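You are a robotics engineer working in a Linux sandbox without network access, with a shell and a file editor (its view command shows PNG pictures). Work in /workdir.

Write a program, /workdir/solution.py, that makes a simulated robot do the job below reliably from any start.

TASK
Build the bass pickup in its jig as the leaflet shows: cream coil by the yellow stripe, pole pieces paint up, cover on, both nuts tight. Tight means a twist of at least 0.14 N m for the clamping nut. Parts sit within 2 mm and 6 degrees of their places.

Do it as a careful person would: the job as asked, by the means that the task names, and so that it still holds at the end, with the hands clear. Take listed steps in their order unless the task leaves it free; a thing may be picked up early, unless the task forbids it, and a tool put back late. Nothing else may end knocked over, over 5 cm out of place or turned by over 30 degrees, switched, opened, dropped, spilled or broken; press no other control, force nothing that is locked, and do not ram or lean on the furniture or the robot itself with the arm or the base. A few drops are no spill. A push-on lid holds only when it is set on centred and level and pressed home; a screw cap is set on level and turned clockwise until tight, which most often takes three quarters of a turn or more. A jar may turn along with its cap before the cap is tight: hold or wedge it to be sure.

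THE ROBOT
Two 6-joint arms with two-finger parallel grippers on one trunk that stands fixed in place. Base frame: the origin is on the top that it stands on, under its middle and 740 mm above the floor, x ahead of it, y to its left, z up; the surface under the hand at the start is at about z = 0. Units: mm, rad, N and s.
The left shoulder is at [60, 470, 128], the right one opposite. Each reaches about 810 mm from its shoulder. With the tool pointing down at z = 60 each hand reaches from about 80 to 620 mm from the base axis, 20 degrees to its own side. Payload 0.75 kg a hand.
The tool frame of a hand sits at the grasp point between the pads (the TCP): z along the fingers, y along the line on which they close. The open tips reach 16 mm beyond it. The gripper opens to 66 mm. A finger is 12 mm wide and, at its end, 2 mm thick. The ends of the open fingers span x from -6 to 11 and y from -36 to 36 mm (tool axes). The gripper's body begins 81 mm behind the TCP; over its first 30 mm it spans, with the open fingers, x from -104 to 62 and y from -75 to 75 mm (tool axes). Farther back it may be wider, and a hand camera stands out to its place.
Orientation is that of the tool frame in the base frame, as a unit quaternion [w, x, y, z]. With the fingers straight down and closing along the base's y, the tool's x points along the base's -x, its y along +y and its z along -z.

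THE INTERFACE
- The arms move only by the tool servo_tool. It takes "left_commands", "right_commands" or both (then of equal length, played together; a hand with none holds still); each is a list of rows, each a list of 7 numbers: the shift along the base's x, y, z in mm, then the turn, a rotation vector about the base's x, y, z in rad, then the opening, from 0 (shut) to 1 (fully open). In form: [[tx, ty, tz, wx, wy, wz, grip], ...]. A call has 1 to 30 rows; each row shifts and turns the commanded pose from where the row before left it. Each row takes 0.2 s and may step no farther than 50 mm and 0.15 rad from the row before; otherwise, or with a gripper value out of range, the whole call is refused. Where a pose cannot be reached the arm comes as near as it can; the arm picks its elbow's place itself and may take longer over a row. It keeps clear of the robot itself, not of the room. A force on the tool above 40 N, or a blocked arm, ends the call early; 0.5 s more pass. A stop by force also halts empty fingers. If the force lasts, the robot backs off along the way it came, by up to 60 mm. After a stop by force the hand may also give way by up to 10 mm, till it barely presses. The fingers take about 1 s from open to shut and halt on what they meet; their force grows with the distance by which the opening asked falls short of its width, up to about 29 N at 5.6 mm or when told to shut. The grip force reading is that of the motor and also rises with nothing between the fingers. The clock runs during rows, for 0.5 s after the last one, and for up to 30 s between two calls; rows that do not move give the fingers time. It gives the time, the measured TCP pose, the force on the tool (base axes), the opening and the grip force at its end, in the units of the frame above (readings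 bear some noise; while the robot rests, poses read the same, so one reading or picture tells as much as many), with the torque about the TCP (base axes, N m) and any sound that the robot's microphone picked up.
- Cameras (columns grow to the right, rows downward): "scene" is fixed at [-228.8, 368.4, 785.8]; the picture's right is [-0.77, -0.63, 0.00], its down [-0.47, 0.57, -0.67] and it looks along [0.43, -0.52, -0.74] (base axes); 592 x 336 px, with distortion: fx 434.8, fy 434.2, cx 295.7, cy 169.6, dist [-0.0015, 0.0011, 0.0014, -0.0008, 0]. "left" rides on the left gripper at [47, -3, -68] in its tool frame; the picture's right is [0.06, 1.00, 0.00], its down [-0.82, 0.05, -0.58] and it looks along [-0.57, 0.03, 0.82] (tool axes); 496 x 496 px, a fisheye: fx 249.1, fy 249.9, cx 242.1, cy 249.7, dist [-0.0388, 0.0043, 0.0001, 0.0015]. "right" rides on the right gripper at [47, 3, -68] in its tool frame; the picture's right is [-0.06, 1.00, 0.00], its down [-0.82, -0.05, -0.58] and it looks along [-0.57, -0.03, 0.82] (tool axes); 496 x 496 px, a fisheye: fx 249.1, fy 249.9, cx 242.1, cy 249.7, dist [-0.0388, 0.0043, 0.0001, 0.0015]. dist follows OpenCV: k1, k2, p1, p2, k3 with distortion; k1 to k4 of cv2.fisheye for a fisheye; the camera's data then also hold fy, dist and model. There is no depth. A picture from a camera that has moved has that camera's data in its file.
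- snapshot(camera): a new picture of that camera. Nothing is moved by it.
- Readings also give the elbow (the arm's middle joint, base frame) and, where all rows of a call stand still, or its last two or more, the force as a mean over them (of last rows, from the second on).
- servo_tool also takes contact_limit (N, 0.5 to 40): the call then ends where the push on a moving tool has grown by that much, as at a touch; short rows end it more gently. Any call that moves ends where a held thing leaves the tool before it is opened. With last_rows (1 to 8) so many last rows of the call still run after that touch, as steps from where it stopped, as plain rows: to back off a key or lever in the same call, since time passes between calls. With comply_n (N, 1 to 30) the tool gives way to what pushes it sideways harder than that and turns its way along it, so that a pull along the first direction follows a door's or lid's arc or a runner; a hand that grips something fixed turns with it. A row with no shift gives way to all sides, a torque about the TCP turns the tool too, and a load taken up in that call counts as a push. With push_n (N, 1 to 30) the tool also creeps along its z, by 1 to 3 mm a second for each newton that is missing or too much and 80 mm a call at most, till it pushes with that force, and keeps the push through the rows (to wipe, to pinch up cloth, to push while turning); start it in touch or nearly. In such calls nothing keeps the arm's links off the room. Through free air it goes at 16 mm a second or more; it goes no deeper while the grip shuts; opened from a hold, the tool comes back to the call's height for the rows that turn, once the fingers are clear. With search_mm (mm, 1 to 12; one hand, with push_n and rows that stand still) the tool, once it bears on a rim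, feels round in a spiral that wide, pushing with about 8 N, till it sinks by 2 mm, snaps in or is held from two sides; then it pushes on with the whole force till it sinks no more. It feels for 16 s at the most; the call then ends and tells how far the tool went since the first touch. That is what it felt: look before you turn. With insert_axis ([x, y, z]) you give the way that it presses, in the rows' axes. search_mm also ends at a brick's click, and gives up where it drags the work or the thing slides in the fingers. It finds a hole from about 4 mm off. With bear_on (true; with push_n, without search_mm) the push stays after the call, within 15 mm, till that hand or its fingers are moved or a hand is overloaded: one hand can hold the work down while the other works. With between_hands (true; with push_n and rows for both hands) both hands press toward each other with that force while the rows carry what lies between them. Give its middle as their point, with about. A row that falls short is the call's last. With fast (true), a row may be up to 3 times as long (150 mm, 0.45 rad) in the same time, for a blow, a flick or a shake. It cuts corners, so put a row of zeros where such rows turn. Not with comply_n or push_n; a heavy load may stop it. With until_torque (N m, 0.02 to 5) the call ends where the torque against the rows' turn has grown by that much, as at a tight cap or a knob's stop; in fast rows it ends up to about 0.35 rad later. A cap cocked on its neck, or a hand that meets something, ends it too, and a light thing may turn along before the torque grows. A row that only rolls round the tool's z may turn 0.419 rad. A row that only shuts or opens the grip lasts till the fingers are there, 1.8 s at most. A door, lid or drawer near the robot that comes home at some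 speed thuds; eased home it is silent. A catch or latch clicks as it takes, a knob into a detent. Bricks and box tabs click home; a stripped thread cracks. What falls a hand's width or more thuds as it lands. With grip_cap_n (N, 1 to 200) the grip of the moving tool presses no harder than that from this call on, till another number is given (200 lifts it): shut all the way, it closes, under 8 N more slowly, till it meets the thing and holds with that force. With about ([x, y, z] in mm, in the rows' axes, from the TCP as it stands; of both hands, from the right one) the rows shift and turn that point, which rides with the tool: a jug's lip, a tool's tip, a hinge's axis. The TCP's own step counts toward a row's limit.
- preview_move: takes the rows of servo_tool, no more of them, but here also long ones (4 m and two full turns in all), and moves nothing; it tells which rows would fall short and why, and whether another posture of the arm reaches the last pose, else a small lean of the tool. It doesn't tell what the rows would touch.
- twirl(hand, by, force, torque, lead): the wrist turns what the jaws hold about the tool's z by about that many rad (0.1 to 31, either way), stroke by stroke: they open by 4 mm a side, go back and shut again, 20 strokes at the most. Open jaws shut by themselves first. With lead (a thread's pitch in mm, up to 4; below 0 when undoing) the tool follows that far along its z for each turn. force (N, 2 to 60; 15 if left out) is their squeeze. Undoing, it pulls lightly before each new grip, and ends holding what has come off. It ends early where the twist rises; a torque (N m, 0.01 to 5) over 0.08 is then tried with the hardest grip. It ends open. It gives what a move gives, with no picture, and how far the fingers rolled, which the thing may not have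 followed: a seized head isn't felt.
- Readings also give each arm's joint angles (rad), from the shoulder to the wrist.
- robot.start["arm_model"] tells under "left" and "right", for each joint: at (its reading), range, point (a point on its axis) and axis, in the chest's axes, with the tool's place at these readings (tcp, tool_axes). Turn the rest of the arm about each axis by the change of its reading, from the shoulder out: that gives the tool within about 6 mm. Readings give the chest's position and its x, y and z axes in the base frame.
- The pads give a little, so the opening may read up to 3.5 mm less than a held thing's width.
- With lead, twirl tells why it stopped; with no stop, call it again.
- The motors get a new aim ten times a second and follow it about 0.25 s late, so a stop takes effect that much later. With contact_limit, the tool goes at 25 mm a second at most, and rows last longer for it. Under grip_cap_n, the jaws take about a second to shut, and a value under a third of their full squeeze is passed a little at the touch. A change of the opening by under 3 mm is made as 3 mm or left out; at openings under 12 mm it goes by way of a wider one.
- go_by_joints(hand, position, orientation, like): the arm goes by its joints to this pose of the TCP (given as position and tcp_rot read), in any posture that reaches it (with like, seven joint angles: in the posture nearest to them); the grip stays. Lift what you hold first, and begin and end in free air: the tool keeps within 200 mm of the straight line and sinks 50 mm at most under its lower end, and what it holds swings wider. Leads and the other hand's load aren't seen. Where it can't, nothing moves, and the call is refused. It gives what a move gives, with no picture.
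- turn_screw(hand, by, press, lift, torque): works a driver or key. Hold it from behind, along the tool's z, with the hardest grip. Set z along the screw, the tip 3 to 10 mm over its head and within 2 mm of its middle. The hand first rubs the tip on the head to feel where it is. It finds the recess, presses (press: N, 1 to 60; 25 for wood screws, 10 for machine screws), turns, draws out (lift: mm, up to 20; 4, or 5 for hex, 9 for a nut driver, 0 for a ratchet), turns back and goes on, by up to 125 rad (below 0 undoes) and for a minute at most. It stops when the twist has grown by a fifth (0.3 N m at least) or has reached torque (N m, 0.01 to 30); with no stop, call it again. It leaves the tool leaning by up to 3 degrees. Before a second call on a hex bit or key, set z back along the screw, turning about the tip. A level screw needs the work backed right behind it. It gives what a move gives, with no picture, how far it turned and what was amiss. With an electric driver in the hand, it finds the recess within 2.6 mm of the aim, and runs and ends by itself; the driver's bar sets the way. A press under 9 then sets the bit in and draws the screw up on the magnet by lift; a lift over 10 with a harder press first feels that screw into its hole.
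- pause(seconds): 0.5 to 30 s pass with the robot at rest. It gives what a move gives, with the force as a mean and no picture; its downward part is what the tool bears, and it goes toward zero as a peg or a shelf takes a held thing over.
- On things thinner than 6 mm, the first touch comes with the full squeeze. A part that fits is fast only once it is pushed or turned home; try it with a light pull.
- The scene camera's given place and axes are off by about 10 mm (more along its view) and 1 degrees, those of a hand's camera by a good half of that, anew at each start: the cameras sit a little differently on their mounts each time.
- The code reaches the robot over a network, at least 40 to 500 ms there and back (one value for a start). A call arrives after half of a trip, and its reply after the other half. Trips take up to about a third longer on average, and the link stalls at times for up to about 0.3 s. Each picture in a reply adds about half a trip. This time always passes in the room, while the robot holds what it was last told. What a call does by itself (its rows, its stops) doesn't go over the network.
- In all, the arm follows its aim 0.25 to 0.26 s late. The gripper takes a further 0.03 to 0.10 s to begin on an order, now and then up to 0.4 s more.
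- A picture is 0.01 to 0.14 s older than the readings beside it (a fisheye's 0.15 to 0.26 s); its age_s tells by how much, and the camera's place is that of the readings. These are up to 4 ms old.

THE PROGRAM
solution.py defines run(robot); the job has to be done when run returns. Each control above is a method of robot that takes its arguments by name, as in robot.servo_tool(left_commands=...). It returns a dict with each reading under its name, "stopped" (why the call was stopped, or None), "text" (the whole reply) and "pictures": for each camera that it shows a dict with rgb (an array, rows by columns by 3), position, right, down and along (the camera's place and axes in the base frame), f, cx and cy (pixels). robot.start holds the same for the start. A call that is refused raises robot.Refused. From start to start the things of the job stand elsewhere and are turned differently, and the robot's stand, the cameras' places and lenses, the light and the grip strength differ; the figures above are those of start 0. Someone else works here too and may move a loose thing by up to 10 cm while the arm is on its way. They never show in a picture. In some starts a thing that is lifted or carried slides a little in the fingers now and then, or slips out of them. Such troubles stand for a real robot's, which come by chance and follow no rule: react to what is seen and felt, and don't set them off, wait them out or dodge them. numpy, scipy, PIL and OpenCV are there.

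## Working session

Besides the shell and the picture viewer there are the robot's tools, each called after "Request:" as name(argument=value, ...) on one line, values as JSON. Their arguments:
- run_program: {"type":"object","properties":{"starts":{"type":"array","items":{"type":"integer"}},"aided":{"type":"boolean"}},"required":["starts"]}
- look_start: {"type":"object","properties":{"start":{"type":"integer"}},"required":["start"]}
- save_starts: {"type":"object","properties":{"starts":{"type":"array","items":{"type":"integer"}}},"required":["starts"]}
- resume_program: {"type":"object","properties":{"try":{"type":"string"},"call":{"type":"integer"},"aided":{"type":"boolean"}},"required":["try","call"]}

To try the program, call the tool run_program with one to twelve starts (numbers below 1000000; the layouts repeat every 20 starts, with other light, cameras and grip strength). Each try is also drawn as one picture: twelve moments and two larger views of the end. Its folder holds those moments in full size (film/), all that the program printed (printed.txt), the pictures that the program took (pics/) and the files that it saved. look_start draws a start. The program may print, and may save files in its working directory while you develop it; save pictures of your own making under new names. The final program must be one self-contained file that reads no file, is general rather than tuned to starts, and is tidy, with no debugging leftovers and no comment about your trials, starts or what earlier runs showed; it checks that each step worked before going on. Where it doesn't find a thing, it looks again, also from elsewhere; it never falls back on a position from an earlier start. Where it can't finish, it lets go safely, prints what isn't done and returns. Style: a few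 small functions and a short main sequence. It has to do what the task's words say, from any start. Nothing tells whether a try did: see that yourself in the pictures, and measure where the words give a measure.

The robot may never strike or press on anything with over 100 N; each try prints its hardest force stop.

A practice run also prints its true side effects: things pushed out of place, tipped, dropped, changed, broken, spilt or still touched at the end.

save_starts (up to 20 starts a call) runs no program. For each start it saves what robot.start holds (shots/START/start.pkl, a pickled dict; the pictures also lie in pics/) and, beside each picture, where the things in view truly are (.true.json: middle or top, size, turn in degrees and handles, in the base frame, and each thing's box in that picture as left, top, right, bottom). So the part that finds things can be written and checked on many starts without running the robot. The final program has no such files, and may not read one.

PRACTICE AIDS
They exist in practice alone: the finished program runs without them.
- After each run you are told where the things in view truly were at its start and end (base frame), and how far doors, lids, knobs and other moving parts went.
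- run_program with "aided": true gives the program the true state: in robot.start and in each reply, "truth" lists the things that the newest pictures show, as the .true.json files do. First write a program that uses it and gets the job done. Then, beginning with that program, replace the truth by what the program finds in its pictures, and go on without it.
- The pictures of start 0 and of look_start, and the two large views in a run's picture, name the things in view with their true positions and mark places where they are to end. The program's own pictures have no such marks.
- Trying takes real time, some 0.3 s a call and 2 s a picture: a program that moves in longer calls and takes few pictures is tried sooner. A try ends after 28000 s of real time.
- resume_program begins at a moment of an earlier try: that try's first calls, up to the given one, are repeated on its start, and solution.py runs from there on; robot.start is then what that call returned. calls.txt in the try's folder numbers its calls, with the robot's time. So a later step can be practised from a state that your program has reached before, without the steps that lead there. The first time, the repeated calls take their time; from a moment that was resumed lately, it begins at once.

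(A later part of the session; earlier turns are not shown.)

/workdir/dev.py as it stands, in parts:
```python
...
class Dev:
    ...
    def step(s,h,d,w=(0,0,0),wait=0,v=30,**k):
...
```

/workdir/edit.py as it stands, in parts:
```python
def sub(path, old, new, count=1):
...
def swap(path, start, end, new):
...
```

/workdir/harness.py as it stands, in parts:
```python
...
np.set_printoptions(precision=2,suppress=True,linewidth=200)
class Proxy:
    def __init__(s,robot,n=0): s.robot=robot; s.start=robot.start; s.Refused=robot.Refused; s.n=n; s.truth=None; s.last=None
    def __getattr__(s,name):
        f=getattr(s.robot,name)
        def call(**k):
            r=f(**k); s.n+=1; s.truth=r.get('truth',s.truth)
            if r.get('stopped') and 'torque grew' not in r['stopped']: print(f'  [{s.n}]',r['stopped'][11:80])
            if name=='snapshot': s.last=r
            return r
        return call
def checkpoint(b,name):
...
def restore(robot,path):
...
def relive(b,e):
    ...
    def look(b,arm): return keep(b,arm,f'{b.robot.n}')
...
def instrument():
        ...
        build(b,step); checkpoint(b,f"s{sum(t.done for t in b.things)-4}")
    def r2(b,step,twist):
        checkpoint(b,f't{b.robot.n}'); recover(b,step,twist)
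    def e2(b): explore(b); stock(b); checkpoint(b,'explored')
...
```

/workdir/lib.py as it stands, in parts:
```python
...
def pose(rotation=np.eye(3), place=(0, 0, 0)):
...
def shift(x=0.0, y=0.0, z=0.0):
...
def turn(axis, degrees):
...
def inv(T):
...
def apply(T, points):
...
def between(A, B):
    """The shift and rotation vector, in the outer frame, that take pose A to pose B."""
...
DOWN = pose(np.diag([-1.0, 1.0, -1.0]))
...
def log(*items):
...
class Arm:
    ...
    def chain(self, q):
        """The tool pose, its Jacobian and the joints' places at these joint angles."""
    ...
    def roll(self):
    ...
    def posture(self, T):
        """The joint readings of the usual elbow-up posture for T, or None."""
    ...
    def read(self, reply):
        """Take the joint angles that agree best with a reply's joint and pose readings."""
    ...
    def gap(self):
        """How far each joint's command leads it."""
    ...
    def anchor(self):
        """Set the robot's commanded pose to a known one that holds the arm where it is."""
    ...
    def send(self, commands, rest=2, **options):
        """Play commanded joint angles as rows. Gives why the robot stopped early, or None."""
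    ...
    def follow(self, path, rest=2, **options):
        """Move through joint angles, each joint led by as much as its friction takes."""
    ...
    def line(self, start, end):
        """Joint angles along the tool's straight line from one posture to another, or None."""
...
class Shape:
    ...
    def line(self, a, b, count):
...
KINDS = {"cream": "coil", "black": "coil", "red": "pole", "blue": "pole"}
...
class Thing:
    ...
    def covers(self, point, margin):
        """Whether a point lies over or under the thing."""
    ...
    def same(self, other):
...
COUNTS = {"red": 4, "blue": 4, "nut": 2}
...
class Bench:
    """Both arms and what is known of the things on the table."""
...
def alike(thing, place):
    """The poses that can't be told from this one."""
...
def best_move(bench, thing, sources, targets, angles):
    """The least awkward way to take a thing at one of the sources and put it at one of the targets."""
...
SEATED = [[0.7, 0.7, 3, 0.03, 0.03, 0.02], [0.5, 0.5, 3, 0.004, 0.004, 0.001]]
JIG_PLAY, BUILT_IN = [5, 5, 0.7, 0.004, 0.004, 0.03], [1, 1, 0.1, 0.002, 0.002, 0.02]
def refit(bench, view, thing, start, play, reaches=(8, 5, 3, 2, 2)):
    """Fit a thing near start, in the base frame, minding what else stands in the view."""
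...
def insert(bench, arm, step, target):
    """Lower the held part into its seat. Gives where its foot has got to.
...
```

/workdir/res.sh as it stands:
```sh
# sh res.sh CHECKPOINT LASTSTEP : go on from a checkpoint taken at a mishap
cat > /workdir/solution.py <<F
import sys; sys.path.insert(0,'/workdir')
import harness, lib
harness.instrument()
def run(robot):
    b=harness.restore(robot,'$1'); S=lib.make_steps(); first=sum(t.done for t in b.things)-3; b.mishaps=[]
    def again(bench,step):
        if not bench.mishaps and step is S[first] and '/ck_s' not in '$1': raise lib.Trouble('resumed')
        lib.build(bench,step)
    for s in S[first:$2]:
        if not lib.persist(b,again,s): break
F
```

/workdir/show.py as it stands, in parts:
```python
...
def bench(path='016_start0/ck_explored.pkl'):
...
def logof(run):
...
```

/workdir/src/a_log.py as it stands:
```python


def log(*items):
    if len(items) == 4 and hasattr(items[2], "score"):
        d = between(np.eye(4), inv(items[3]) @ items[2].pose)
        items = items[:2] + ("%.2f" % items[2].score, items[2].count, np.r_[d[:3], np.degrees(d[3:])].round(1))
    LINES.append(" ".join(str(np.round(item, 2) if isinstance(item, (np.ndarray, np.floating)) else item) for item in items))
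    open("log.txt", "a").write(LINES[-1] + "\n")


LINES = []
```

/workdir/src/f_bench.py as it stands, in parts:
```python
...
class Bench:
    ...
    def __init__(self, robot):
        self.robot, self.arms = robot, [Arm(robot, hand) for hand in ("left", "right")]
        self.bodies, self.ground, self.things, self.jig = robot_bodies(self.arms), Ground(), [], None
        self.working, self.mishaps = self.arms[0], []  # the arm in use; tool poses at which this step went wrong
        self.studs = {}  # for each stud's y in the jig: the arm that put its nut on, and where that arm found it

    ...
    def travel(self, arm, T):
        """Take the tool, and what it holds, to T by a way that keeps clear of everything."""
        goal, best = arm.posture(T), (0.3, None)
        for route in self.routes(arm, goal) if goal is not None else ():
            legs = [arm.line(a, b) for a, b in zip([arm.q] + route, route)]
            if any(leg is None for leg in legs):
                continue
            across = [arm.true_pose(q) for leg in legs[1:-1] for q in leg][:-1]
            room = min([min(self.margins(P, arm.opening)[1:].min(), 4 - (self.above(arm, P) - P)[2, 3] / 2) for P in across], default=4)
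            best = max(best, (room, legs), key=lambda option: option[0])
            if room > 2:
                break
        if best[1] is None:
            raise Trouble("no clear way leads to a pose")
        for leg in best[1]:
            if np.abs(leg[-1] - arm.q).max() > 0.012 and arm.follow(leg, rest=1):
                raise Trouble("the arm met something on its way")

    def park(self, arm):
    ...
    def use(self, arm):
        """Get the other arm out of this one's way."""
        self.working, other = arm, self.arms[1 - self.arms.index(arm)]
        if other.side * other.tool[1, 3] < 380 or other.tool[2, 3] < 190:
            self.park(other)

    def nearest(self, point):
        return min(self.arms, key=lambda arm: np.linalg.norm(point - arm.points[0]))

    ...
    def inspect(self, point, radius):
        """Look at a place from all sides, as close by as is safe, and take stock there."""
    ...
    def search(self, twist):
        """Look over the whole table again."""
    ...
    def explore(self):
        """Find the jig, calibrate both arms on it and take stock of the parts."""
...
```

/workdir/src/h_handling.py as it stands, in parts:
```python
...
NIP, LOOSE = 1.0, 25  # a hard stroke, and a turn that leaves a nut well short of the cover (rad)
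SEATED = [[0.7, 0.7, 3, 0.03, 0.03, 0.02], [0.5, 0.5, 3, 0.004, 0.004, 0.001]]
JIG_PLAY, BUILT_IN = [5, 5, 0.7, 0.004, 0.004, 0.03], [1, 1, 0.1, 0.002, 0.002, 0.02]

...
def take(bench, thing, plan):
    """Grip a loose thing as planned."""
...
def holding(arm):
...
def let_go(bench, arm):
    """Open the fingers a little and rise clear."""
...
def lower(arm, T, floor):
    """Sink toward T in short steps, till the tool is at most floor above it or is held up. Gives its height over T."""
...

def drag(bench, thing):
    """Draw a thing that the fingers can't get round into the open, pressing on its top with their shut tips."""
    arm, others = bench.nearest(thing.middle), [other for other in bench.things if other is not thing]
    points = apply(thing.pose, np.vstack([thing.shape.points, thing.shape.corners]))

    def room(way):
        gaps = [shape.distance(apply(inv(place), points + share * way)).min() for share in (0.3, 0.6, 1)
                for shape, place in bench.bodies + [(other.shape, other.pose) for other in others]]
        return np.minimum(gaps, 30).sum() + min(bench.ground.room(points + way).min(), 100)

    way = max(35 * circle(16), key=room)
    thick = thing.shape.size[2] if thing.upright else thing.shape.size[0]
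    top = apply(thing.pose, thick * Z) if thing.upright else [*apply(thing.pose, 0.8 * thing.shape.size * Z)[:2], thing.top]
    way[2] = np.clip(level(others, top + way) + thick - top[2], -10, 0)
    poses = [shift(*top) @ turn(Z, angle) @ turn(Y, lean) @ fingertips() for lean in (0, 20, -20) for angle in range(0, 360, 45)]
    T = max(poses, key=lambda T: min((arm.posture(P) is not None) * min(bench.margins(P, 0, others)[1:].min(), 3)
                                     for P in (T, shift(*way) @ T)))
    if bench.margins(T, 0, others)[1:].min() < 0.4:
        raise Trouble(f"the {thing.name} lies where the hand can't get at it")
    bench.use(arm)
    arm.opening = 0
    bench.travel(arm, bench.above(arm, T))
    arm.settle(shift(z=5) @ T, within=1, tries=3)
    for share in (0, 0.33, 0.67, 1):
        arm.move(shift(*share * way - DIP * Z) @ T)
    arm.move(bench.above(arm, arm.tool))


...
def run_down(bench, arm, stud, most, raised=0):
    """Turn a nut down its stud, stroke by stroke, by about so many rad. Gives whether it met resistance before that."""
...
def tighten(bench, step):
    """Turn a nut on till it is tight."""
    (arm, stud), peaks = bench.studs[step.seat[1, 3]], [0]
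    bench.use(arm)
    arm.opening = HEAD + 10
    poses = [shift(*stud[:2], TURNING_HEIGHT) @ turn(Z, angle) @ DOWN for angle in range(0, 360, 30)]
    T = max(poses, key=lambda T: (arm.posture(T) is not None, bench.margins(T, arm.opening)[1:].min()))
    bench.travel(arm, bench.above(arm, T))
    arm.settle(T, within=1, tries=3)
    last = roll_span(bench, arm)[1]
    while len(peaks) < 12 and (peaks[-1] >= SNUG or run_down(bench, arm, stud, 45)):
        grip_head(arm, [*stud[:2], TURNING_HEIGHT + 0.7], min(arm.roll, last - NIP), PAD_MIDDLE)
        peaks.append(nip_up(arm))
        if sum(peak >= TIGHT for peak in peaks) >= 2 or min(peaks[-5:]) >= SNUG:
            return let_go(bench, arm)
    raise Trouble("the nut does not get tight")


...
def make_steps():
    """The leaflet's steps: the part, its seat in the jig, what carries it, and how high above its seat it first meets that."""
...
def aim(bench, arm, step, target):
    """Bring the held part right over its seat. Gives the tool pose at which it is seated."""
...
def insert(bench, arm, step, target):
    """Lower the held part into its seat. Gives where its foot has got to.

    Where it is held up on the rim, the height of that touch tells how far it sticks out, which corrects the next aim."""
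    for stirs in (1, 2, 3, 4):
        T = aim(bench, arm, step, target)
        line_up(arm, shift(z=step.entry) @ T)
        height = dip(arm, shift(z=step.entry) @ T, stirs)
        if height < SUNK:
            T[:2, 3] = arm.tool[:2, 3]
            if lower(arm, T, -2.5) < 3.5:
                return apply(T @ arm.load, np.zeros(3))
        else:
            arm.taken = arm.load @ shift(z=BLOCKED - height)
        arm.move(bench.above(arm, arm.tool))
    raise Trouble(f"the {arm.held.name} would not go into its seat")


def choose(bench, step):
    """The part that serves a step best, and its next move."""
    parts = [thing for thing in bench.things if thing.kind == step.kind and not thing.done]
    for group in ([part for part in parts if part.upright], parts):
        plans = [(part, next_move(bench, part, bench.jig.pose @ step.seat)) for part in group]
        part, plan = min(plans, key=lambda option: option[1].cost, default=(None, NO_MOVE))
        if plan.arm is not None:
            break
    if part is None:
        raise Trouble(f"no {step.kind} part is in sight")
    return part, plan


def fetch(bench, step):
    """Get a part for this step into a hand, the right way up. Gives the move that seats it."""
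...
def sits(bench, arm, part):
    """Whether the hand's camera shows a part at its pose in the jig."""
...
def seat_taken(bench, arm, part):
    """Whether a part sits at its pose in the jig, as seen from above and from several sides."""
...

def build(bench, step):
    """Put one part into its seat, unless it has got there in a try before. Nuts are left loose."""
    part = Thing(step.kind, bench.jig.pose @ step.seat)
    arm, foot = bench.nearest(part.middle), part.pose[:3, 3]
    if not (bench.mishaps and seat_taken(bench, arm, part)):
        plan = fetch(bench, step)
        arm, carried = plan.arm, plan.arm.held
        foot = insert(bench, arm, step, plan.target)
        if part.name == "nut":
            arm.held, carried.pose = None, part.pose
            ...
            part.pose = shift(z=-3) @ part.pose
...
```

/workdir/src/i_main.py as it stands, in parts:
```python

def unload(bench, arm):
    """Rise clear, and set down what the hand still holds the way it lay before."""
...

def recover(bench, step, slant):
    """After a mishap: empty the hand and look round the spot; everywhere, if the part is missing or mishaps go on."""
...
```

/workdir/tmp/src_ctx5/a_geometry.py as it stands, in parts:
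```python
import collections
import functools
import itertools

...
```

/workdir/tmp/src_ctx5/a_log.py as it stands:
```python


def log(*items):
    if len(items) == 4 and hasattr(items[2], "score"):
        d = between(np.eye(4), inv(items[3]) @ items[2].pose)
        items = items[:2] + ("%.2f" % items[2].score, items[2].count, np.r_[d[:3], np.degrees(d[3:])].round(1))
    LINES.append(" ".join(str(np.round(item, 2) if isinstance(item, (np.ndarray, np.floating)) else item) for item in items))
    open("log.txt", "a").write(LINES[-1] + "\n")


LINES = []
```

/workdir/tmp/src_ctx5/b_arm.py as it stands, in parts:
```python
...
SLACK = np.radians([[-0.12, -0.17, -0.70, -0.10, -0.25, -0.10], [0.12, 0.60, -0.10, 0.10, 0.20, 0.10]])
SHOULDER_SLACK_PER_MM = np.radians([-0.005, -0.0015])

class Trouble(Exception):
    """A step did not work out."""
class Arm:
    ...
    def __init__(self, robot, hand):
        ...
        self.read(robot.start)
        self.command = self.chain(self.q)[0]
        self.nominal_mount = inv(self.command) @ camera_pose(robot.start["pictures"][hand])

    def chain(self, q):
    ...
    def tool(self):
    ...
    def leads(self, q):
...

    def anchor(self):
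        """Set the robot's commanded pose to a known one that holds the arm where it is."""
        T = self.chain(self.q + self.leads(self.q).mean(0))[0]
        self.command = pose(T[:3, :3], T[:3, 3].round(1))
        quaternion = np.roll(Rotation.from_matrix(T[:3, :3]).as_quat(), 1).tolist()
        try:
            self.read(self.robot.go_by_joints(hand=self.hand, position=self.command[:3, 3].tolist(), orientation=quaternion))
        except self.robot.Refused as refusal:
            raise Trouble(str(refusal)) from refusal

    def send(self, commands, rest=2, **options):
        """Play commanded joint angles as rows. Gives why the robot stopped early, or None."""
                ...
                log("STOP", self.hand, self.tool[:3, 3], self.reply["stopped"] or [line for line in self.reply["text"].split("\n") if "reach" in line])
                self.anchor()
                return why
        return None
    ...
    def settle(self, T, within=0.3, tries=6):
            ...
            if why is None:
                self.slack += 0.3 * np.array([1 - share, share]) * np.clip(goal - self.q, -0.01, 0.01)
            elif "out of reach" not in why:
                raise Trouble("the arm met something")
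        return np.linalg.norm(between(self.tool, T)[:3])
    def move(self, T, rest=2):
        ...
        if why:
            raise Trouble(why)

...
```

```bash
cd /workdir && cat > solution.py <<'E'
import sys; sys.path.insert(0,'/workdir')
import harness, lib
from lib import *
def run(robot):
    b=Bench(robot); a=b.arms[0]
    for arm in b.arms: arm.anchor()
    def probe(T):
        q=a.posture(T); a.follow(a.line(a.q,q),rest=2); out=[]
        for s in (1,-1,1,-1):
            a.send([q+s*0.05],rest=2); a.send([q],rest=4); out.append(between(a.chain(a.q)[0],a.command))
        d=np.mean(out,0); return np.r_[d[:3],np.degrees(d[3:])]
    T0=shift(290,100,150)@turn(Z,88)@DOWN
    print('first',probe(T0))
    rng=np.random.default_rng(0)
    for k in range(14):
        T=shift(290+rng.uniform(-30,30),100+rng.uniform(-30,30),120)@turn(Z,88+rng.uniform(-40,40))@turn(X,rng.uniform(-6,6))@DOWN
        q=a.posture(T); a.follow(a.line(a.q,q),rest=1)
        if k>2:
            q0=a.q; a.anchor(); print('   moved',np.degrees(a.q-q0))
        print(k,np.round(np.roll(Rotation.from_matrix(a.command[:3,:3]).as_quat(),1),4).tolist(),probe(T0))
E
```

```text
(no output)
```

Request:
run_program(starts=[33])

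```text
start 33: the program crashed; ended at 51 s after 31 calls; force stops 0; side effects: none; picture: runs/058_start33/film.png
truly, at the start (base frame, mm): pickup baseplate middle [183.0, 235.0, 18.0], turned -90.0 degrees; pickup coil middle [390.0, 66.0, 6.0], turned 93.0 degrees; pole piece middle [6.0, -75.0, 10.0], turned -115.0 degrees; pole piece middle [139.0, -332.0, 10.0], turned 70.0 degrees; pole piece middle [126.0, -151.0, 10.0], turned 142.0 degrees; pole piece middle [263.0, -301.0, 10.0], turned -73.0 degrees; pickup coil middle [280.0, 338.0, 6.0], turned -108.0 degrees; pole piece middle [-2.0, -248.0, 10.0], turned 15.0 degrees; pole piece middle [234.0, -422.0, 10.0], turned -104.0 degrees; pole piece middle [204.0, -190.0, 14.0], turned -90.0 degrees; pole piece middle [31.0, -183.0, 10.0], turned -94.0 degrees; pickup cover middle [358.0, 225.0, 10.0], turned -86.0 degrees; clamping nut middle [231.0, -155.0, 11.0], turned -161.0 degrees; clamping nut middle [381.0, -170.0, 11.0], turned 134.0 degrees; leaflet middle [553.0, -35.0, 133.0], turned -95.0 degrees
truly, at the end (base frame, mm): pickup baseplate middle [183.0, 235.0, 18.0], turned -90.0 degrees; pickup coil middle [390.0, 66.0, 6.0], turned 93.0 degrees; pole piece middle [6.0, -75.0, 10.0], turned -115.0 degrees; pole piece middle [139.0, -332.0, 10.0], turned 70.0 degrees; pole piece middle [126.0, -151.0, 10.0], turned 142.0 degrees; pole piece middle [263.0, -301.0, 10.0], turned -73.0 degrees; pickup coil middle [280.0, 338.0, 6.0], turned -108.0 degrees; pole piece middle [-2.0, -248.0, 10.0], turned 15.0 degrees; pole piece middle [234.0, -422.0, 10.0], turned -104.0 degrees; pole piece middle [204.0, -190.0, 14.0], turned -90.0 degrees; pole piece middle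 [31.0, -183.0, 10.0], turned -94.0 degrees; pickup cover middle [358.0, 225.0, 10.0], turned -86.0 degrees; clamping nut middle [231.0, -155.0, 11.0], turned -161.0 degrees; clamping nut middle [381.0, -170.0, 11.0], turned 134.0 degrees; leaflet middle [553.0, -35.0, 133.0], turned -95.0 degrees
first [ 0.27 -2.16 10.85 -1.4  -0.85  0.04]
0 [0.023, -0.4301, 0.9012, -0.049] [ 0.77 -0.98 10.24 -1.3  -0.75 -0.01]
1 [0.0201, 0.7475, -0.6639, -0.0095] [ 0.86 -1.17 10.95 -1.29 -0.83  0.05]
Traceback (most recent call last):
  File "solution.py", line 17, in run
    q=a.posture(T); a.follow(a.line(a.q,q),rest=1)
                             ~~~~~~^^^^^^^
  File "/workdir/lib.py", line 274, in line
    a, b = self.true_pose(start)[:3, 3], self.true_pose(end)[:3, 3]
                                         ~~~~~~~~~~~~~~^^^^^
  File "/workdir/lib.py", line 135, in true_pose
    sag = np.eye(6)[1] * errors[6] * (self.reach(q) - 450) / 200
                                      ~~~~~~~~~~^^^
  File "/workdir/lib.py", line 131, in reach
    return np.linalg.norm(self.chain(q)[2][4, :2] - self.points[0, :2])
                          ~~~~~~~~~~^^^
  File "/workdir/lib.py", line 122, in chain
    for axis, point, angle in zip(self.axes, self.points, q - self.zero):
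                                                          ~~^~~~~~~~~~~
TypeError: unsupported operand type(s) for -: 'NoneType' and 'float'
```

```bash
cd /workdir && sed -i 's/88+rng.uniform(-40,40)/60+rng.uniform(-30,30)/; s/turn(Z,88)/turn(Z,60)/' solution.py && python - <<'E'
s=open('/workdir/solution.py').read()
s=s.replace("        q=a.posture(T); a.follow(a.line(a.q,q),rest=1)\n","        q=a.posture(T)\n        if q is None: continue\n        a.follow(a.line(a.q,q),rest=1)\n")
open('/workdir/solution.py','w').write(s)
E
```

```text
(no output)
```

Request:
run_program(starts=[33])

```text
start 33: the program ran to its end; ended at 249 s after 162 calls; force stops 0; side effects: none; picture: runs/059_start33/film.png
truly, at the start (base frame, mm): pickup baseplate middle [183.0, 235.0, 18.0], turned -90.0 degrees; pickup coil middle [390.0, 66.0, 6.0], turned 93.0 degrees; pole piece middle [6.0, -75.0, 10.0], turned -115.0 degrees; pole piece middle [139.0, -332.0, 10.0], turned 70.0 degrees; pole piece middle [126.0, -151.0, 10.0], turned 142.0 degrees; pole piece middle [263.0, -301.0, 10.0], turned -73.0 degrees; pickup coil middle [280.0, 338.0, 6.0], turned -108.0 degrees; pole piece middle [-2.0, -248.0, 10.0], turned 15.0 degrees; pole piece middle [234.0, -422.0, 10.0], turned -104.0 degrees; pole piece middle [204.0, -190.0, 14.0], turned -90.0 degrees; pole piece middle [31.0, -183.0, 10.0], turned -94.0 degrees; pickup cover middle [358.0, 225.0, 10.0], turned -86.0 degrees; clamping nut middle [231.0, -155.0, 11.0], turned -161.0 degrees; clamping nut middle [381.0, -170.0, 11.0], turned 134.0 degrees; leaflet middle [553.0, -35.0, 133.0], turned -95.0 degrees
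truly, at the end (base frame, mm): pickup baseplate middle [183.0, 235.0, 18.0], turned -90.0 degrees; pickup coil middle [390.0, 66.0, 6.0], turned 93.0 degrees; pole piece middle [6.0, -75.0, 10.0], turned -115.0 degrees; pole piece middle [139.0, -332.0, 10.0], turned 70.0 degrees; pole piece middle [126.0, -151.0, 10.0], turned 142.0 degrees; pole piece middle [263.0, -301.0, 10.0], turned -73.0 degrees; pickup coil middle [280.0, 338.0, 6.0], turned -108.0 degrees; pole piece middle [-2.0, -248.0, 10.0], turned 15.0 degrees; pole piece middle [234.0, -422.0, 10.0], turned -104.0 degrees; pole piece middle [204.0, -190.0, 14.0], turned -90.0 degrees; pole piece middle [31.0, -183.0, 10.0], turned -94.0 degrees; pickup cover middle [358.0, 225.0, 10.0], turned -86.0 degrees; clamping nut middle [231.0, -155.0, 11.0], turned -161.0 degrees; clamping nut middle [381.0, -170.0, 11.0], turned 134.0 degrees; leaflet middle [553.0, -35.0, 133.0], turned -95.0 degrees
first [ 0.3  -2.51 10.96 -1.38 -0.86 -0.05]
0 [0.0148, -0.2778, 0.9591, -0.052] [ 0.8  -0.75 10.16 -1.35 -0.68  0.13]
1 [-0.0138, -0.5492, 0.8354, 0.0166] [ 0.54 -1.22 11.17 -1.39 -0.81  0.09]
2 [0.031, -0.6355, 0.769, -0.0621] [ 0.28 -0.71 11.31 -1.4  -0.78  0.06]
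   moved [-0.02  0.01 -0.08  0.09  0.    0.02]
3 [0.0191, -0.5986, 0.7998, -0.0407] [ 0.65 -2.16 11.16 -1.34 -0.83 -0.06]
   moved [ 0.01  0.02  0.01 -0.12  0.02  0.01]
4 [0.0045, -0.4074, 0.9129, -0.0236] [ 0.7  -1.3  11.15 -1.38 -0.76  0.14]
   moved [ 0.01  0.   -0.    0.   -0.04  0.  ]
5 [-0.0101, -0.5749, 0.8182, -0.0011] [ 1.39 -1.24 12.32 -1.49 -0.91 -0.07]
   moved [-0.06 -0.01 -0.02  0.05 -0.   -0.02]
6 [-0.0371, -0.7023, 0.7105, 0.0234] [ 0.94 -0.75 10.61 -1.31 -0.68 -0.01]
   moved [-0.   -0.02  0.06 -0.07 -0.11  0.14]
7 [0.0054, -0.5812, 0.8134, -0.0235] [ 0.57 -1.47  9.88 -1.21 -0.75  0.05]
   moved [ 0.02  0.    0.04  0.06 -0.1   0.08]
8 [0.0087, -0.5113, 0.8587, -0.0344] [ 1.81 -1.23 10.53 -1.45 -0.85  0.06]
   moved [-0.03 -0.03  0.08  0.08 -0.14  0.04]
9 [0.0048, -0.6811, 0.7317, -0.0265] [ 1.37 -0.68 10.68 -1.41 -0.75  0.1 ]
   moved [ 0.02  0.02  0.01  0.01 -0.08  0.  ]
10 [0.0096, -0.5409, 0.8405, -0.0291] [ 1.53 -1.14 11.01 -1.36 -0.79  0.03]
   moved [-0.04 -0.05  0.07  0.11 -0.08 -0.06]
11 [-0.0013, -0.3721, 0.9282, -0.0043] [ 0.97 -1.   11.22 -1.39 -0.76  0.15]
   moved [-0.01 -0.05  0.09 -0.01 -0.15  0.  ]
12 [0.0134, -0.623, 0.7813, -0.0358] [-0.17 -0.81 10.24 -1.37 -0.76  0.08]
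   moved [ 0.02  0.03 -0.05  0.01  0.01  0.01]
13 [0.0167, -0.4257, 0.9036, -0.0442] [ 0.85 -1.5  11.6  -1.36 -0.85  0.01]
```

```bash
cd /workdir && cat > solution.py <<'E'
import sys; sys.path.insert(0,'/workdir')
import harness, lib
from lib import *
def run(robot):
    b=harness.restore(robot,'056_start33/ck_t253.pkl'); a=b.arms[0]
    def probe(T):
        q=a.posture(T); a.follow(a.line(a.q,q),rest=2); out=[]; g=[]
        for s in (1,-1,1,-1):
            a.send([q+s*0.05],rest=2); a.send([q],rest=4); out.append(between(a.chain(a.q)[0],a.command)); g.append(np.degrees(a.gap()))
        d=np.mean(out,0); g=np.array(g); print(np.r_[d[:3],np.degrees(d[3:])],'mean',g.mean(0),'width',g[1::2].mean(0)-g[::2].mean(0))
    T0=shift(290,200,150)@turn(Z,60)@DOWN
    probe(T0); probe(T0); a.anchor(); probe(T0); probe(T0)
E
```

```text
(no output)
```

Request:
resume_program(try="056_start33", call=253)

```text
start 33: the program ran to its end; ended at 516 s after 37 calls; force stops 0; side effects: none; picture: runs/060_start33/film.png
truly, at the start (base frame, mm): pickup baseplate middle [183.0, 235.0, 18.0], turned -90.0 degrees; pickup coil middle [390.0, 66.0, 6.0], turned 93.0 degrees; pole piece middle [6.0, -75.0, 10.0], turned -115.0 degrees; pole piece middle [139.0, -332.0, 10.0], turned 70.0 degrees; pole piece middle [126.0, -151.0, 10.0], turned 142.0 degrees; pole piece middle [263.0, -301.0, 10.0], turned -73.0 degrees; pickup coil middle [280.0, 338.0, 6.0], turned -108.0 degrees; pole piece middle [-2.0, -248.0, 10.0], turned 15.0 degrees; pole piece middle [234.0, -422.0, 10.0], turned -104.0 degrees; pole piece middle [204.0, -190.0, 14.0], turned -90.0 degrees; pole piece middle [31.0, -183.0, 10.0], turned -94.0 degrees; pickup cover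 middle [358.0, 225.0, 10.0], turned -86.0 degrees; clamping nut middle [231.0, -155.0, 11.0], turned -161.0 degrees; clamping nut middle [381.0, -170.0, 11.0], turned 134.0 degrees; leaflet middle [553.0, -35.0, 133.0], turned -95.0 degrees
truly, at the end (base frame, mm): pickup baseplate middle [351.0, -14.0, 4.0], turned -89.0 degrees; pickup coil middle [390.0, 66.0, 6.0], turned 93.0 degrees; pole piece middle [6.0, -75.0, 10.0], turned -115.0 degrees; pole piece middle [139.0, -332.0, 10.0], turned 70.0 degrees; pole piece middle [126.0, -151.0, 10.0], turned 142.0 degrees; pole piece middle [263.0, -301.0, 10.0], turned -73.0 degrees; pickup coil middle [280.0, 338.0, 6.0], turned -108.0 degrees; pole piece middle [-2.0, -248.0, 10.0], turned 15.0 degrees; pole piece middle [204.0, -190.0, 14.0], turned -90.0 degrees; pole piece middle [31.0, -183.0, 10.0], turned -94.0 degrees; pickup cover middle [358.0, 225.0, 10.0], turned -86.0 degrees; clamping nut middle [231.0, -155.0, 11.0], turned -161.0 degrees; clamping nut middle [381.0, -170.0, 11.0], turned 134.0 degrees; leaflet middle [553.0, -35.0, 133.0], turned -95.0 degrees
[-0.16  1.02 10.42 -0.38 -1.38 -0.45] mean [ 0.35 -1.47 -0.27 -0.84  0.54  0.15] width [0.32 1.61 1.11 0.44 0.23 0.5 ]
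[-0.56  0.3  10.71 -0.48 -1.23 -0.49] mean [ 0.37 -1.41 -0.39 -0.64  0.63  0.08] width [0.27 1.72 0.6  0.34 0.55 0.32]
[ 0.28 -0.96  8.36 -1.   -0.99 -0.11] mean [ 0.12 -1.17 -0.22 -0.1  -0.02  0.04] width [0.36 1.66 1.06 0.15 0.23 0.31]
[ 0.55 -1.45  8.58 -1.03 -0.83 -0.06] mean [ 0.06 -1.03 -0.44  0.04  0.14 -0.01] width [0.4  1.83 0.8  0.15 0.3  0.41]
```

```bash
cd /workdir && sed -i 's/ck_t253/ck_t97/' solution.py && sed -i 's/    probe(T0); probe(T0); a.anchor(); probe(T0); probe(T0)/    a.move(shift(z=60)@a.tool); probe(T0); probe(T0); a.held=None; b.inspect(np.array([287.7,1.4,73.]),130); probe(T0); probe(T0); a.anchor(); probe(T0)/' solution.py
```

```text
(no output)
```

Request:
resume_program(try="056_start33", call=97)

```text
start 33: the program ran to its end; ended at 281 s after 59 calls; force stops 0; side effects: none; picture: runs/061_start33/film.png
truly, at the start (base frame, mm): pickup baseplate middle [183.0, 235.0, 18.0], turned -90.0 degrees; pickup coil middle [390.0, 66.0, 6.0], turned 93.0 degrees; pole piece middle [6.0, -75.0, 10.0], turned -115.0 degrees; pole piece middle [139.0, -332.0, 10.0], turned 70.0 degrees; pole piece middle [126.0, -151.0, 10.0], turned 142.0 degrees; pole piece middle [263.0, -301.0, 10.0], turned -73.0 degrees; pickup coil middle [280.0, 338.0, 6.0], turned -108.0 degrees; pole piece middle [-2.0, -248.0, 10.0], turned 15.0 degrees; pole piece middle [234.0, -422.0, 10.0], turned -104.0 degrees; pole piece middle [204.0, -190.0, 14.0], turned -90.0 degrees; pole piece middle [31.0, -183.0, 10.0], turned -94.0 degrees; pickup cover middle [358.0, 225.0, 10.0], turned -86.0 degrees; clamping nut middle [231.0, -155.0, 11.0], turned -161.0 degrees; clamping nut middle [381.0, -170.0, 11.0], turned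 134.0 degrees; leaflet middle [553.0, -35.0, 133.0], turned -95.0 degrees
truly, at the end (base frame, mm): pickup baseplate middle [294.0, 4.0, 4.0], turned -90.0 degrees; pickup coil middle [390.0, 66.0, 6.0], turned 93.0 degrees; pole piece middle [6.0, -75.0, 10.0], turned -115.0 degrees; pole piece middle [139.0, -332.0, 10.0], turned 70.0 degrees; pole piece middle [126.0, -151.0, 10.0], turned 142.0 degrees; pole piece middle [263.0, -301.0, 10.0], turned -73.0 degrees; pickup coil middle [280.0, 338.0, 6.0], turned -108.0 degrees; pole piece middle [-2.0, -248.0, 10.0], turned 15.0 degrees; pole piece middle [234.0, -422.0, 10.0], turned -104.0 degrees; pole piece middle [204.0, -190.0, 14.0], turned -90.0 degrees; pole piece middle [31.0, -183.0, 10.0], turned -94.0 degrees; pickup cover middle [358.0, 225.0, 10.0], turned -86.0 degrees; clamping nut middle [231.0, -155.0, 11.0], turned -161.0 degrees; clamping nut middle [381.0, -170.0, 11.0], turned 134.0 degrees; leaflet middle [553.0, -35.0, 133.0], turned -95.0 degrees
[ 0.43 -0.87  7.57 -1.07 -0.86 -0.01] mean [ 0.01 -1.1  -0.15  0.05 -0.13 -0.01] width [0.25 1.99 0.74 0.3  0.34 0.17]
[ 1.63 -1.88  7.1  -1.02 -0.73  0.  ] mean [-0.06 -0.71 -0.53  0.12  0.   -0.09] width [0.3  1.72 0.67 0.33 0.55 0.4 ]
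[ 1.52 -2.    6.59 -1.12 -0.8   0.16] mean [-0.05 -0.76 -0.37  0.14 -0.24  0.07] width [0.09 1.74 0.88 0.25 0.49 0.04]
[ 1.54 -1.26  7.19 -0.98 -0.86  0.1 ] mean [-0.05 -0.85 -0.38 -0.01 -0.08  0.06] width [0.38 1.75 0.82 0.23 0.07 0.32]
[ 1.94 -0.75  7.16 -1.09 -0.86  0.07] mean [-0.19 -0.92 -0.28  0.06 -0.18 -0.14] width [0.23 1.7  0.81 0.29 0.41 0.52]
```

```bash
cd /workdir && cat edit.py final.py build.sh && cat > tmp/t2.py <<'E'
import sys; sys.path.insert(0,'/workdir')
from show import *
import glob,re
lib.log=lambda *a:None
for f in sorted(glob.glob('runs/056*/log.txt')):
    run=f.split('/')[1]; P=logof(run); b=bench(run+'/ck_explored.pkl'); out=[]
    for m in re.finditer(r'\[(\d+)\] seated (red|blue)',open(f).read()):
        a,v=relive(b,P[int(m.group(1))]); coil=[t for t in b.things if t.kind=={'red':'cream','blue':'black'}[m.group(2)]][0]
        jig=refit(b,v,b.jig,b.jig.pose,JIG_PLAY); seat=jig.pose@inv(b.jig.pose)@coil.pose
        fit=refit(b,v,coil,seat,SEATED[0],(5,3,2,2))
        off=np.abs(apply(fit.pose,coil.shape.corners)-apply(seat,coil.shape.corners)).max(0)
        out.append(f"{m.group(2)[0]}{fit.score:.2f}/{fit.count}{'' if (off<[2,2,2.8]).all() else '!'}")
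    print(run,*out)
E
python tmp/t2.py
```

```text
def sub(path, old, new, count=1):
    path='/workdir/src/'+path; s=open(path).read(); assert old in s, (path, old); open(path,'w').write(s.replace(old,new,count))
def swap(path, start, end, new):
    path='/workdir/src/'+path; s=open(path).read(); a=s.index(start); b=s.index(end,a+1) if end else len(s); open(path,'w').write(s[:a]+new+s[b:])
"""Make the self-contained solution from the sources: drop the dev log."""
import glob,re,ast
text=''.join(open(f).read() for f in sorted(glob.glob('/workdir/src/[a-z]_*.py')) if not f.endswith('a_log.py'))
lines=[l for l in text.split('\n') if not re.match(r'\s*log\(',l)]
text='\n'.join(lines); ast.parse(text); assert not re.search(r'(?<![\w.])log\(',text)
open('/workdir/solution.py','w').write(text); print(len(lines),'lines')
cd /workdir; cat src/[a-z]_*.py > lib.py
056_start28 b0.88/112 b0.81/90! b0.85/86! b0.80/70 r0.94/116 r0.95/108 r0.69/69 r0.68/63
056_start31 b0.79/102 b0.86/91 b0.80/74 b0.77/62 r0.95/107 r0.94/102 r0.94/91 r0.90/74
056_start32 b0.69/88 b0.87/99 b0.87/91 b0.87/74 r0.96/122 r0.96/107 r0.75/71 r0.87/69
056_start33 b0.76/39 b0.87/99 b0.88/87 b0.73/63 r0.87/46 r0.93/106 r0.93/81 r0.87/73
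056_start35 b0.87/40 b0.77/54 b0.82/69 b0.88/79 r0.89/41 r0.88/99 r0.94/95 r0.91/88
056_start37 b0.88/46 b0.89/101 b0.91/91 b0.85/76 r0.91/51 r0.92/103 r0.70/66 r0.79/65
056_start39 b0.86/110 b0.84/93 b0.89/87 b0.84/68 r0.95/117 r0.93/99 r0.77/82 r0.67/61
056_start43 b0.62/28 b0.84/76 b0.93/62 b0.94/80 b0.91/77 b0.92/46 b0.84/77 r0.90/52 r0.93/87 r0.94/85 r0.91/64
056_start44 b0.68/86 b0.85/93 b0.87/86 b0.27/23 b0.15/10 b0.27/24 r0.96/122 r0.71/77 r0.73/66 r0.52/38
056_start46 b0.88/56 b0.80/90 b0.73/72 b0.69/61 r0.92/85 r0.91/101 r0.82/84 r1.00/72 r1.00/81 r0.98/57 r0.91/81
056_start49 b0.79/38 b0.77/86 b0.83/83 b0.85/77 r0.80/39 r0.95/106 r0.94/81 r0.92/83
056_start50 b0.66/29 b0.87/95 b0.67/59 b0.83/71 r0.85/40 r0.95/107 r0.93/83 r0.71/60
```

```bash
cd /workdir && cat > tmp/t2.py <<'E'
import sys; sys.path.insert(0,'/workdir')
from show import *
import glob,re
lib.log=lambda *a:None
for f in sorted(glob.glob('runs/05[36]*/log.txt')):
    run=f.split('/')[1]; P=logof(run); b=bench(run+'/ck_explored.pkl'); out=[]
    for m in re.finditer(r'\[(\d+)\] seated (red|blue)',open(f).read()):
        a,v=relive(b,P[int(m.group(1))]); coil=[t for t in b.things if t.kind=={'red':'cream','blue':'black'}[m.group(2)]][0]
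        fit=refit(b,v,coil,coil.pose,[2,2,1,0.004,0.004,0.02])
        out.append(f"{m.group(2)[0]}{fit.score:.2f}")
    print(run,*out)
E
python tmp/t2.py
```

```text
053_start0 b0.88 b0.80 b0.84 b0.78 r0.93 r0.95 r0.88 r0.89
053_start10 b0.85 b0.89 b0.72 b0.90 r0.88 r0.94 r0.93 r0.91
053_start13 b0.86 b0.89 b0.88 b0.76 r0.91 r0.93 r0.93 r0.91
053_start17 b0.82 b0.88 b0.95 b0.91 r0.92 r0.95 r0.95 r0.88
053_start19 b0.83 b0.83 b0.82 b0.73 r0.95 r0.90 r0.95 r0.90
053_start21 b0.86 b0.73 b0.83 b0.79 r0.92 r0.92 r0.91 r0.89
053_start24 b0.68 b0.81 b0.86 b0.74 r0.95 r0.92 r0.92 r0.70
053_start25 b0.81 b0.85 b0.86 b0.87 r0.85 r0.94 r0.93 r0.62
053_start3 b0.67 b0.73 b0.65 b0.99 b0.87 b0.75 b0.69 r0.88 r0.86 r0.85 r0.90
053_start41 b0.89 b0.75 b0.78 b0.82 r0.91 r0.94 r0.95 r0.94
053_start5 b0.72 b0.79 b0.87 b0.80 r0.80 r0.94 r0.94 r0.93
053_start9 b0.77 b0.72 b0.72 b0.80 r0.88 r0.96 r0.92 r0.89 r0.82 r0.87 r0.79 r0.86 r0.72 r0.81 r0.80 r0.67 r0.78 r0.82 r0.68 r0.78 r0.81 r0.63 r0.78 r0.81 r0.64 r0.78 r0.75 r0.70 r0.75 r0.78 r0.64 r0.77
056_start28 b0.88 b0.85 b0.84 b0.83 r0.93 r0.95 r0.71 r0.69
056_start31 b0.78 b0.85 b0.85 b0.77 r0.94 r0.94 r0.94 r0.93
056_start32 b0.70 b0.86 b0.86 b0.87 r0.96 r0.96 r0.75 r0.87
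056_start33 b0.78 b0.87 b0.89 b0.73 r0.87 r0.93 r0.93 r0.87
056_start35 b0.85 b0.77 b0.80 b0.84 r0.89 r0.88 r0.93 r0.91
056_start37 b0.90 b0.83 b0.91 b0.85 r0.91 r0.91 r0.69 r0.78
056_start39 b0.86 b0.84 b0.91 b0.86 r0.95 r0.93 r0.77 r0.68
056_start43 b0.60 b0.84 b0.91 b0.92 b0.90 b0.94 b0.83 r0.90 r0.91 r0.94 r0.90
056_start44 b0.68 b0.85 b0.89 b0.29 b0.15 b0.29 r0.95 r0.70 r0.71 r0.55
056_start46 b0.89 b0.85 b0.78 b0.71 r0.92 r0.92 r0.78 r0.99 r1.00 r0.98 r0.90
056_start49 b0.76 b0.75 b0.81 b0.82 r0.82 r0.95 r0.94 r0.93
056_start50 b0.64 b0.87 b0.65 b0.84 r0.85 r0.93 r0.93 r0.70
```

```bash
cd /workdir && python - <<'E'
from edit import *
swap('b_arm.py','    def anchor(self):','    def send(','''    def anchor(self):
        """Set the robot's commanded pose to a known one that holds the arm where it is, if the robot agrees."""
        T = self.chain(self.q + self.leads(self.q).mean(0))[0]
        place, quaternion = T[:3, 3].round(1), np.roll(Rotation.from_matrix(T[:3, :3]).as_quat(), 1)
        with contextlib.suppress(self.robot.Refused):
            self.read(self.robot.go_by_joints(hand=self.hand, position=place.tolist(), orientation=quaternion.tolist(),
                                              like=list(self.reply[self.hand + "_joint angles"])))
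            self.command = pose(T[:3, :3], place)

''')
sub('a_geometry.py','import collections\n','import collections\nimport contextlib\n')
sub('b_arm.py','''                self.anchor()
                return why''','''                self.command = self.chain(self.q)[0]
                self.anchor()
                return why''')
sub('b_arm.py','''                self.slack += 0.3 * np.array([1 - share, share]) * np.clip(goal - self.q, -0.01, 0.01)
''','''                learned = self.slack + 0.3 * np.array([1 - share, share]) * np.clip(goal - self.q, -0.01, 0.01)
                self.slack = np.clip(learned, SLACK - SLACK_RANGE, SLACK + SLACK_RANGE)
''')
sub('b_arm.py','''raise Trouble("the arm met something")''','''raise Trouble(why)''')
sub('b_arm.py','SHOULDER_SLACK_PER_MM = np.radians([-0.005, -0.0015])','SHOULDER_SLACK_PER_MM, SLACK_RANGE = np.radians([-0.005, -0.0015]), np.radians([0.3, 0.5, 0.5, 0.3, 0.3, 0.3])')
sub('f_bench.py','''            if np.abs(leg[-1] - arm.q).max() > 0.012 and arm.follow(leg, rest=1):
                raise Trouble("the arm met something on its way")
''','''            why = np.abs(leg[-1] - arm.q).max() > 0.012 and arm.follow(leg, rest=1)
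            if why:
                raise Trouble(why)
''')
sub('f_bench.py','''        """Get the other arm out of this one's way."""''','''        """Make this arm ready for work, and get the other one out of its way."""''')
sub('f_bench.py','''            self.park(other)

''','''            self.park(other)
        arm.anchor()

''')
sub('f_bench.py','''        self.studs = {}  # for each stud's y in the jig: the arm that put its nut on, and where that arm found it''','''        self.studs = {}  # for the y in the jig of each stud with a loose nut: the arm that put it on, and where that arm found it''')
sub('h_handling.py','''            return let_go(bench, arm)
    raise Trouble("the nut does not get tight")''','''            del bench.studs[step.seat[1, 3]]
            return let_go(bench, arm)
    raise Trouble("the nut does not get tight")''')
sub('h_handling.py','''    Where it is held up on the rim, the height of that touch tells how far it sticks out, which corrects the next aim."""''','''    Where it is held up on the rim, the height of that touch tells how far it sticks out, which corrects the next aim.
    A pole that binds in its hole is not drawn back, as it would lift the coil; it drops home when it is let go."""''')
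sub('h_handling.py','if lower(arm, T, -2.5) < 3.5:','if lower(arm, T, -2.5) < 3.5 or arm.held.name == "pole":')
sub('h_handling.py','''    for group in ([part for part in parts if part.upright], parts):''','''    for group in ([part for part in parts if bench.jig.covers(part.middle, 0)], [part for part in parts if part.upright], parts):''')
sub('h_handling.py','JIG_PLAY, BUILT_IN = [5, 5, 0.7, 0.004, 0.004, 0.03], [1, 1, 0.1, 0.002, 0.002, 0.02]','JIG_PLAY, BUILT_IN, SETTLED = [5, 5, 0.7, 0.004, 0.004, 0.03], [1, 1, 0.1, 0.002, 0.002, 0.02], [2, 2, 1, 0.004, 0.004, 0.02]')
swap('h_handling.py','def build(bench, step):',None,'''def check_coil(bench, arm, step):
    """Make sure that a pole's coil has stayed in its seat. If it hasn't, it and its poles count as loose again."""
    coil = next(thing for thing in bench.things if thing.kind in step.base)
    if refit(bench, bench.look(arm), coil, coil.pose, SETTLED).score < 0.45 and not seat_taken(bench, arm, coil):
        bench.things = [thing for thing in bench.things if thing.kind not in (coil.kind, step.kind)]
        raise Trouble("the coil has come out of its seat")


def clear_seat(bench, part):
    """Take loose things of other kinds off a part's seat."""
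    for thing in [thing for thing in bench.things if not thing.done and thing.kind != part.kind and part.covers(thing.middle, 5)]:
        plan = best_move(bench, thing, alike(thing, thing.pose), [thing.pose], (0, 135))
        if plan.arm is not None:
            take(bench, thing, plan)
            unload(bench, plan.arm)


def build(bench, step):
    """Put one part into its seat, unless it has got there in a try before. Nuts are left loose."""
    part = Thing(step.kind, bench.jig.pose @ step.seat)
    arm, foot = bench.nearest(part.middle), part.pose[:3, 3]
    if not (bench.mishaps and seat_taken(bench, arm, part)):
        clear_seat(bench, part)
        plan = fetch(bench, step)
        arm, carried = plan.arm, plan.arm.held
        foot = insert(bench, arm, step, plan.target)
        if part.name == "nut":
            arm.held, carried.pose = None, part.pose
            run_down(bench, arm, foot, LOOSE, raised=2)
            part.pose = shift(z=-3) @ part.pose
        let_go(bench, arm)
        bench.things.remove(carried)
        if not (sits(bench, arm, part) or seat_taken(bench, arm, part)):
            raise Trouble(f"the {part.name} does not sit in its place")
    bench.things = [thing for thing in bench.things if not part.same(thing)] + [part]
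    part.done = True
    if part.name == "pole":
        check_coil(bench, arm, step)
    if part.name == "nut":
        bench.studs[step.seat[1, 3]] = arm, foot
''')
s=open('/workdir/src/i_main.py').read()
unload=s[s.index('def unload'):s.index('def recover')]
sub('h_handling.py','def drag(bench, thing):',unload+'def drag(bench, thing):')
open('/workdir/src/i_main.py','w').write('''

# ------------------------------------------------------------- the whole job

SLANTS = (0, 40, -40, 80, -80, 20, -20)  # how the cameras are turned for searching after each mishap in a row (degrees)


def open_jobs(bench):
    """What is still to do, in the leaflet's order. The nuts are tightened once both are on."""
    def built(step):
        return any(thing.done and Thing(step.kind, bench.jig.pose @ step.seat).same(thing) for thing in bench.things)

    steps = make_steps()
    return ([(build, step) for step in steps if not built(step)]
            + [(tighten, step) for step in steps[:-3:-1] if not built(step) or step.seat[1, 3] in bench.studs])


def title(action, step):
    return f"{'tighten' if action is tighten else 'fit'} a {step.kind} {KINDS.get(step.kind, '')}".strip()


def recover(bench, step):
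    """After a mishap: empty the hand and look round the spot; everywhere, if the part is missing or mishaps go on."""
    unload(bench, bench.working)
    bench.inspect(bench.working.tool[:3, 3], 130)
    if len(bench.mishaps) > 3 or sum(thing.kind == step.kind for thing in bench.things) < COUNTS.get(step.kind, 1):
        bench.search(SLANTS[len(bench.mishaps) - 1])


def attempt(bench, action, step):
    """Try one job, and keep count of the mishaps in a row."""
    try:
        if bench.mishaps:
            recover(bench, step)
        action(bench, step)
        bench.mishaps = []
    except Trouble as trouble:
        print(f"Mishap on trying to {title(action, step)}:", trouble)
        log("TROUBLE", trouble)
        bench.mishaps.append(bench.working.tool)


def assemble(bench):
    """Work through the jobs till all are done or one of them keeps failing."""
    for _ in range(80):
        if open_jobs(bench) and len(bench.mishaps) <= len(SLANTS):
            attempt(bench, *open_jobs(bench)[0])


def withdraw(bench):
    """Let go of whatever is held and take both hands away from the work."""
    for action in (lambda: holding(bench.working) and unload(bench, bench.working), lambda: let_go(bench, bench.working),
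                   lambda: bench.park(bench.working)):
        try:
            action()
        except Trouble as trouble:
            print("While withdrawing:", trouble)


def run(robot):
    bench = Bench(robot)
    try:
        bench.explore()
        assemble(bench)
    except Trouble as trouble:
        print("Could not begin:", trouble)
    withdraw(bench)
    if open_jobs(bench):
        print("Not done:", ", ".join(title(*job) for job in open_jobs(bench)))
''')
s=open('/workdir/harness.py').read()
s=s.replace("""    def r2(b,step,twist):
        checkpoint(b,f't{b.robot.n}'); recover(b,step,twist)""","""    def r2(b,step):
        checkpoint(b,f't{b.robot.n}'); recover(b,step)""")
s=s.replace("""            if r.get('stopped') and 'torque grew' not in r['stopped']: print(f'  [{s.n}]',r['stopped'][11:80])
""","""            for key in r:
                if key not in USUAL and not key.startswith(('left_','right_')) and 'joints allow' not in key: log('ODD',s.n,key,str(r[key])[:150])
""").replace("class Proxy:","USUAL={'time','stopped','text','pictures','truth','chest position','chest axes'}\nclass Proxy:")
open('/workdir/harness.py','w').write(s)
open('/workdir/res.sh','w').write('''# sh res.sh CHECKPOINT LASTSTEP : go on from a checkpoint till so many parts are built in
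cat > /workdir/solution.py <<F
import sys; sys.path.insert(0,'/workdir')
import harness, lib
harness.instrument()
def run(robot):
    b=harness.restore(robot,'$1')
    if '/ck_s' in '$1': b.mishaps=[]
    elif not b.mishaps: b.mishaps=[b.working.tool]
    $3
    while lib.open_jobs(b) and sum(t.done for t in b.things)-3<$2 and len(b.mishaps)<8: lib.attempt(b,*lib.open_jobs(b)[0])
F
''')
E
sh build.sh; python -c "import lib"; sh res.sh 056_start44/ck_s5.pkl 7; cat solution.py
```

```text
import sys; sys.path.insert(0,'/workdir')
import harness, lib
harness.instrument()
def run(robot):
    b=harness.restore(robot,'056_start44/ck_s5.pkl')
    if '/ck_s' in '056_start44/ck_s5.pkl': b.mishaps=[]
    elif not b.mishaps: b.mishaps=[b.working.tool]
    
    while lib.open_jobs(b) and sum(t.done for t in b.things)-3<7 and len(b.mishaps)<8: lib.attempt(b,*lib.open_jobs(b)[0])
```

Request:
resume_program(try="056_start44", call=268)

```text
start 44: the program ran to its end; ended at 585 s after 34 calls; force stops 0; side effects: none; picture: runs/062_start44/film.png
truly, at the start (base frame, mm): pickup baseplate middle [283.0, 235.0, 18.0], turned -90.0 degrees; pickup coil middle [353.0, 139.0, 6.0], turned 3.0 degrees; pole piece middle [173.0, -217.0, 10.0], turned 56.0 degrees; pole piece middle [161.0, -257.0, 10.0], turned -20.0 degrees; pole piece middle [245.0, -256.0, 10.0], turned 78.0 degrees; pole piece middle [304.0, -280.0, 14.0], turned -90.0 degrees; pickup coil middle [374.0, 355.0, 6.0], turned -120.0 degrees; pole piece middle [327.0, -144.0, 10.0], turned -153.0 degrees; pole piece middle [187.0, -182.0, 10.0], turned -105.0 degrees; pole piece middle [213.0, -101.0, 10.0], turned -8.0 degrees; pole piece middle [304.0, -250.0, 14.0], turned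 -90.0 degrees; pickup cover middle [476.0, 210.0, 10.0], turned -97.0 degrees; clamping nut middle [467.0, -148.0, 11.0], turned -49.0 degrees; clamping nut middle [392.0, -337.0, 11.0], turned -81.0 degrees; leaflet middle [633.0, -102.0, 133.0], turned -97.0 degrees
truly, at the end (base frame, mm): pickup baseplate middle [313.0, 0.0, 32.0], turned -90.0 degrees; pickup coil middle [296.0, 1.0, 36.0], turned 90.0 degrees; pole piece middle [173.0, -217.0, 10.0], turned 56.0 degrees; pole piece middle [161.0, -257.0, 10.0], turned -20.0 degrees; pole piece middle [245.0, -256.0, 10.0], turned 78.0 degrees; pole piece middle [304.0, -280.0, 14.0], turned -90.0 degrees; pickup coil middle [329.0, 1.0, 36.0], turned -90.0 degrees; pole piece middle [329.0, -28.0, 40.0], turned 118.0 degrees; pole piece middle [329.0, -8.0, 40.0], turned 135.0 degrees; pole piece middle [329.0, 10.0, 40.0], turned -131.0 degrees; pole piece middle [329.0, 29.0, 40.0], turned 148.0 degrees; pickup cover middle [476.0, 210.0, 10.0], turned -97.0 degrees; clamping nut middle [467.0, -148.0, 11.0], turned -49.0 degrees; clamping nut middle [392.0, -337.0, 11.0], turned -81.0 degrees; leaflet middle [633.0, -102.0, 133.0], turned -97.0 degrees
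```

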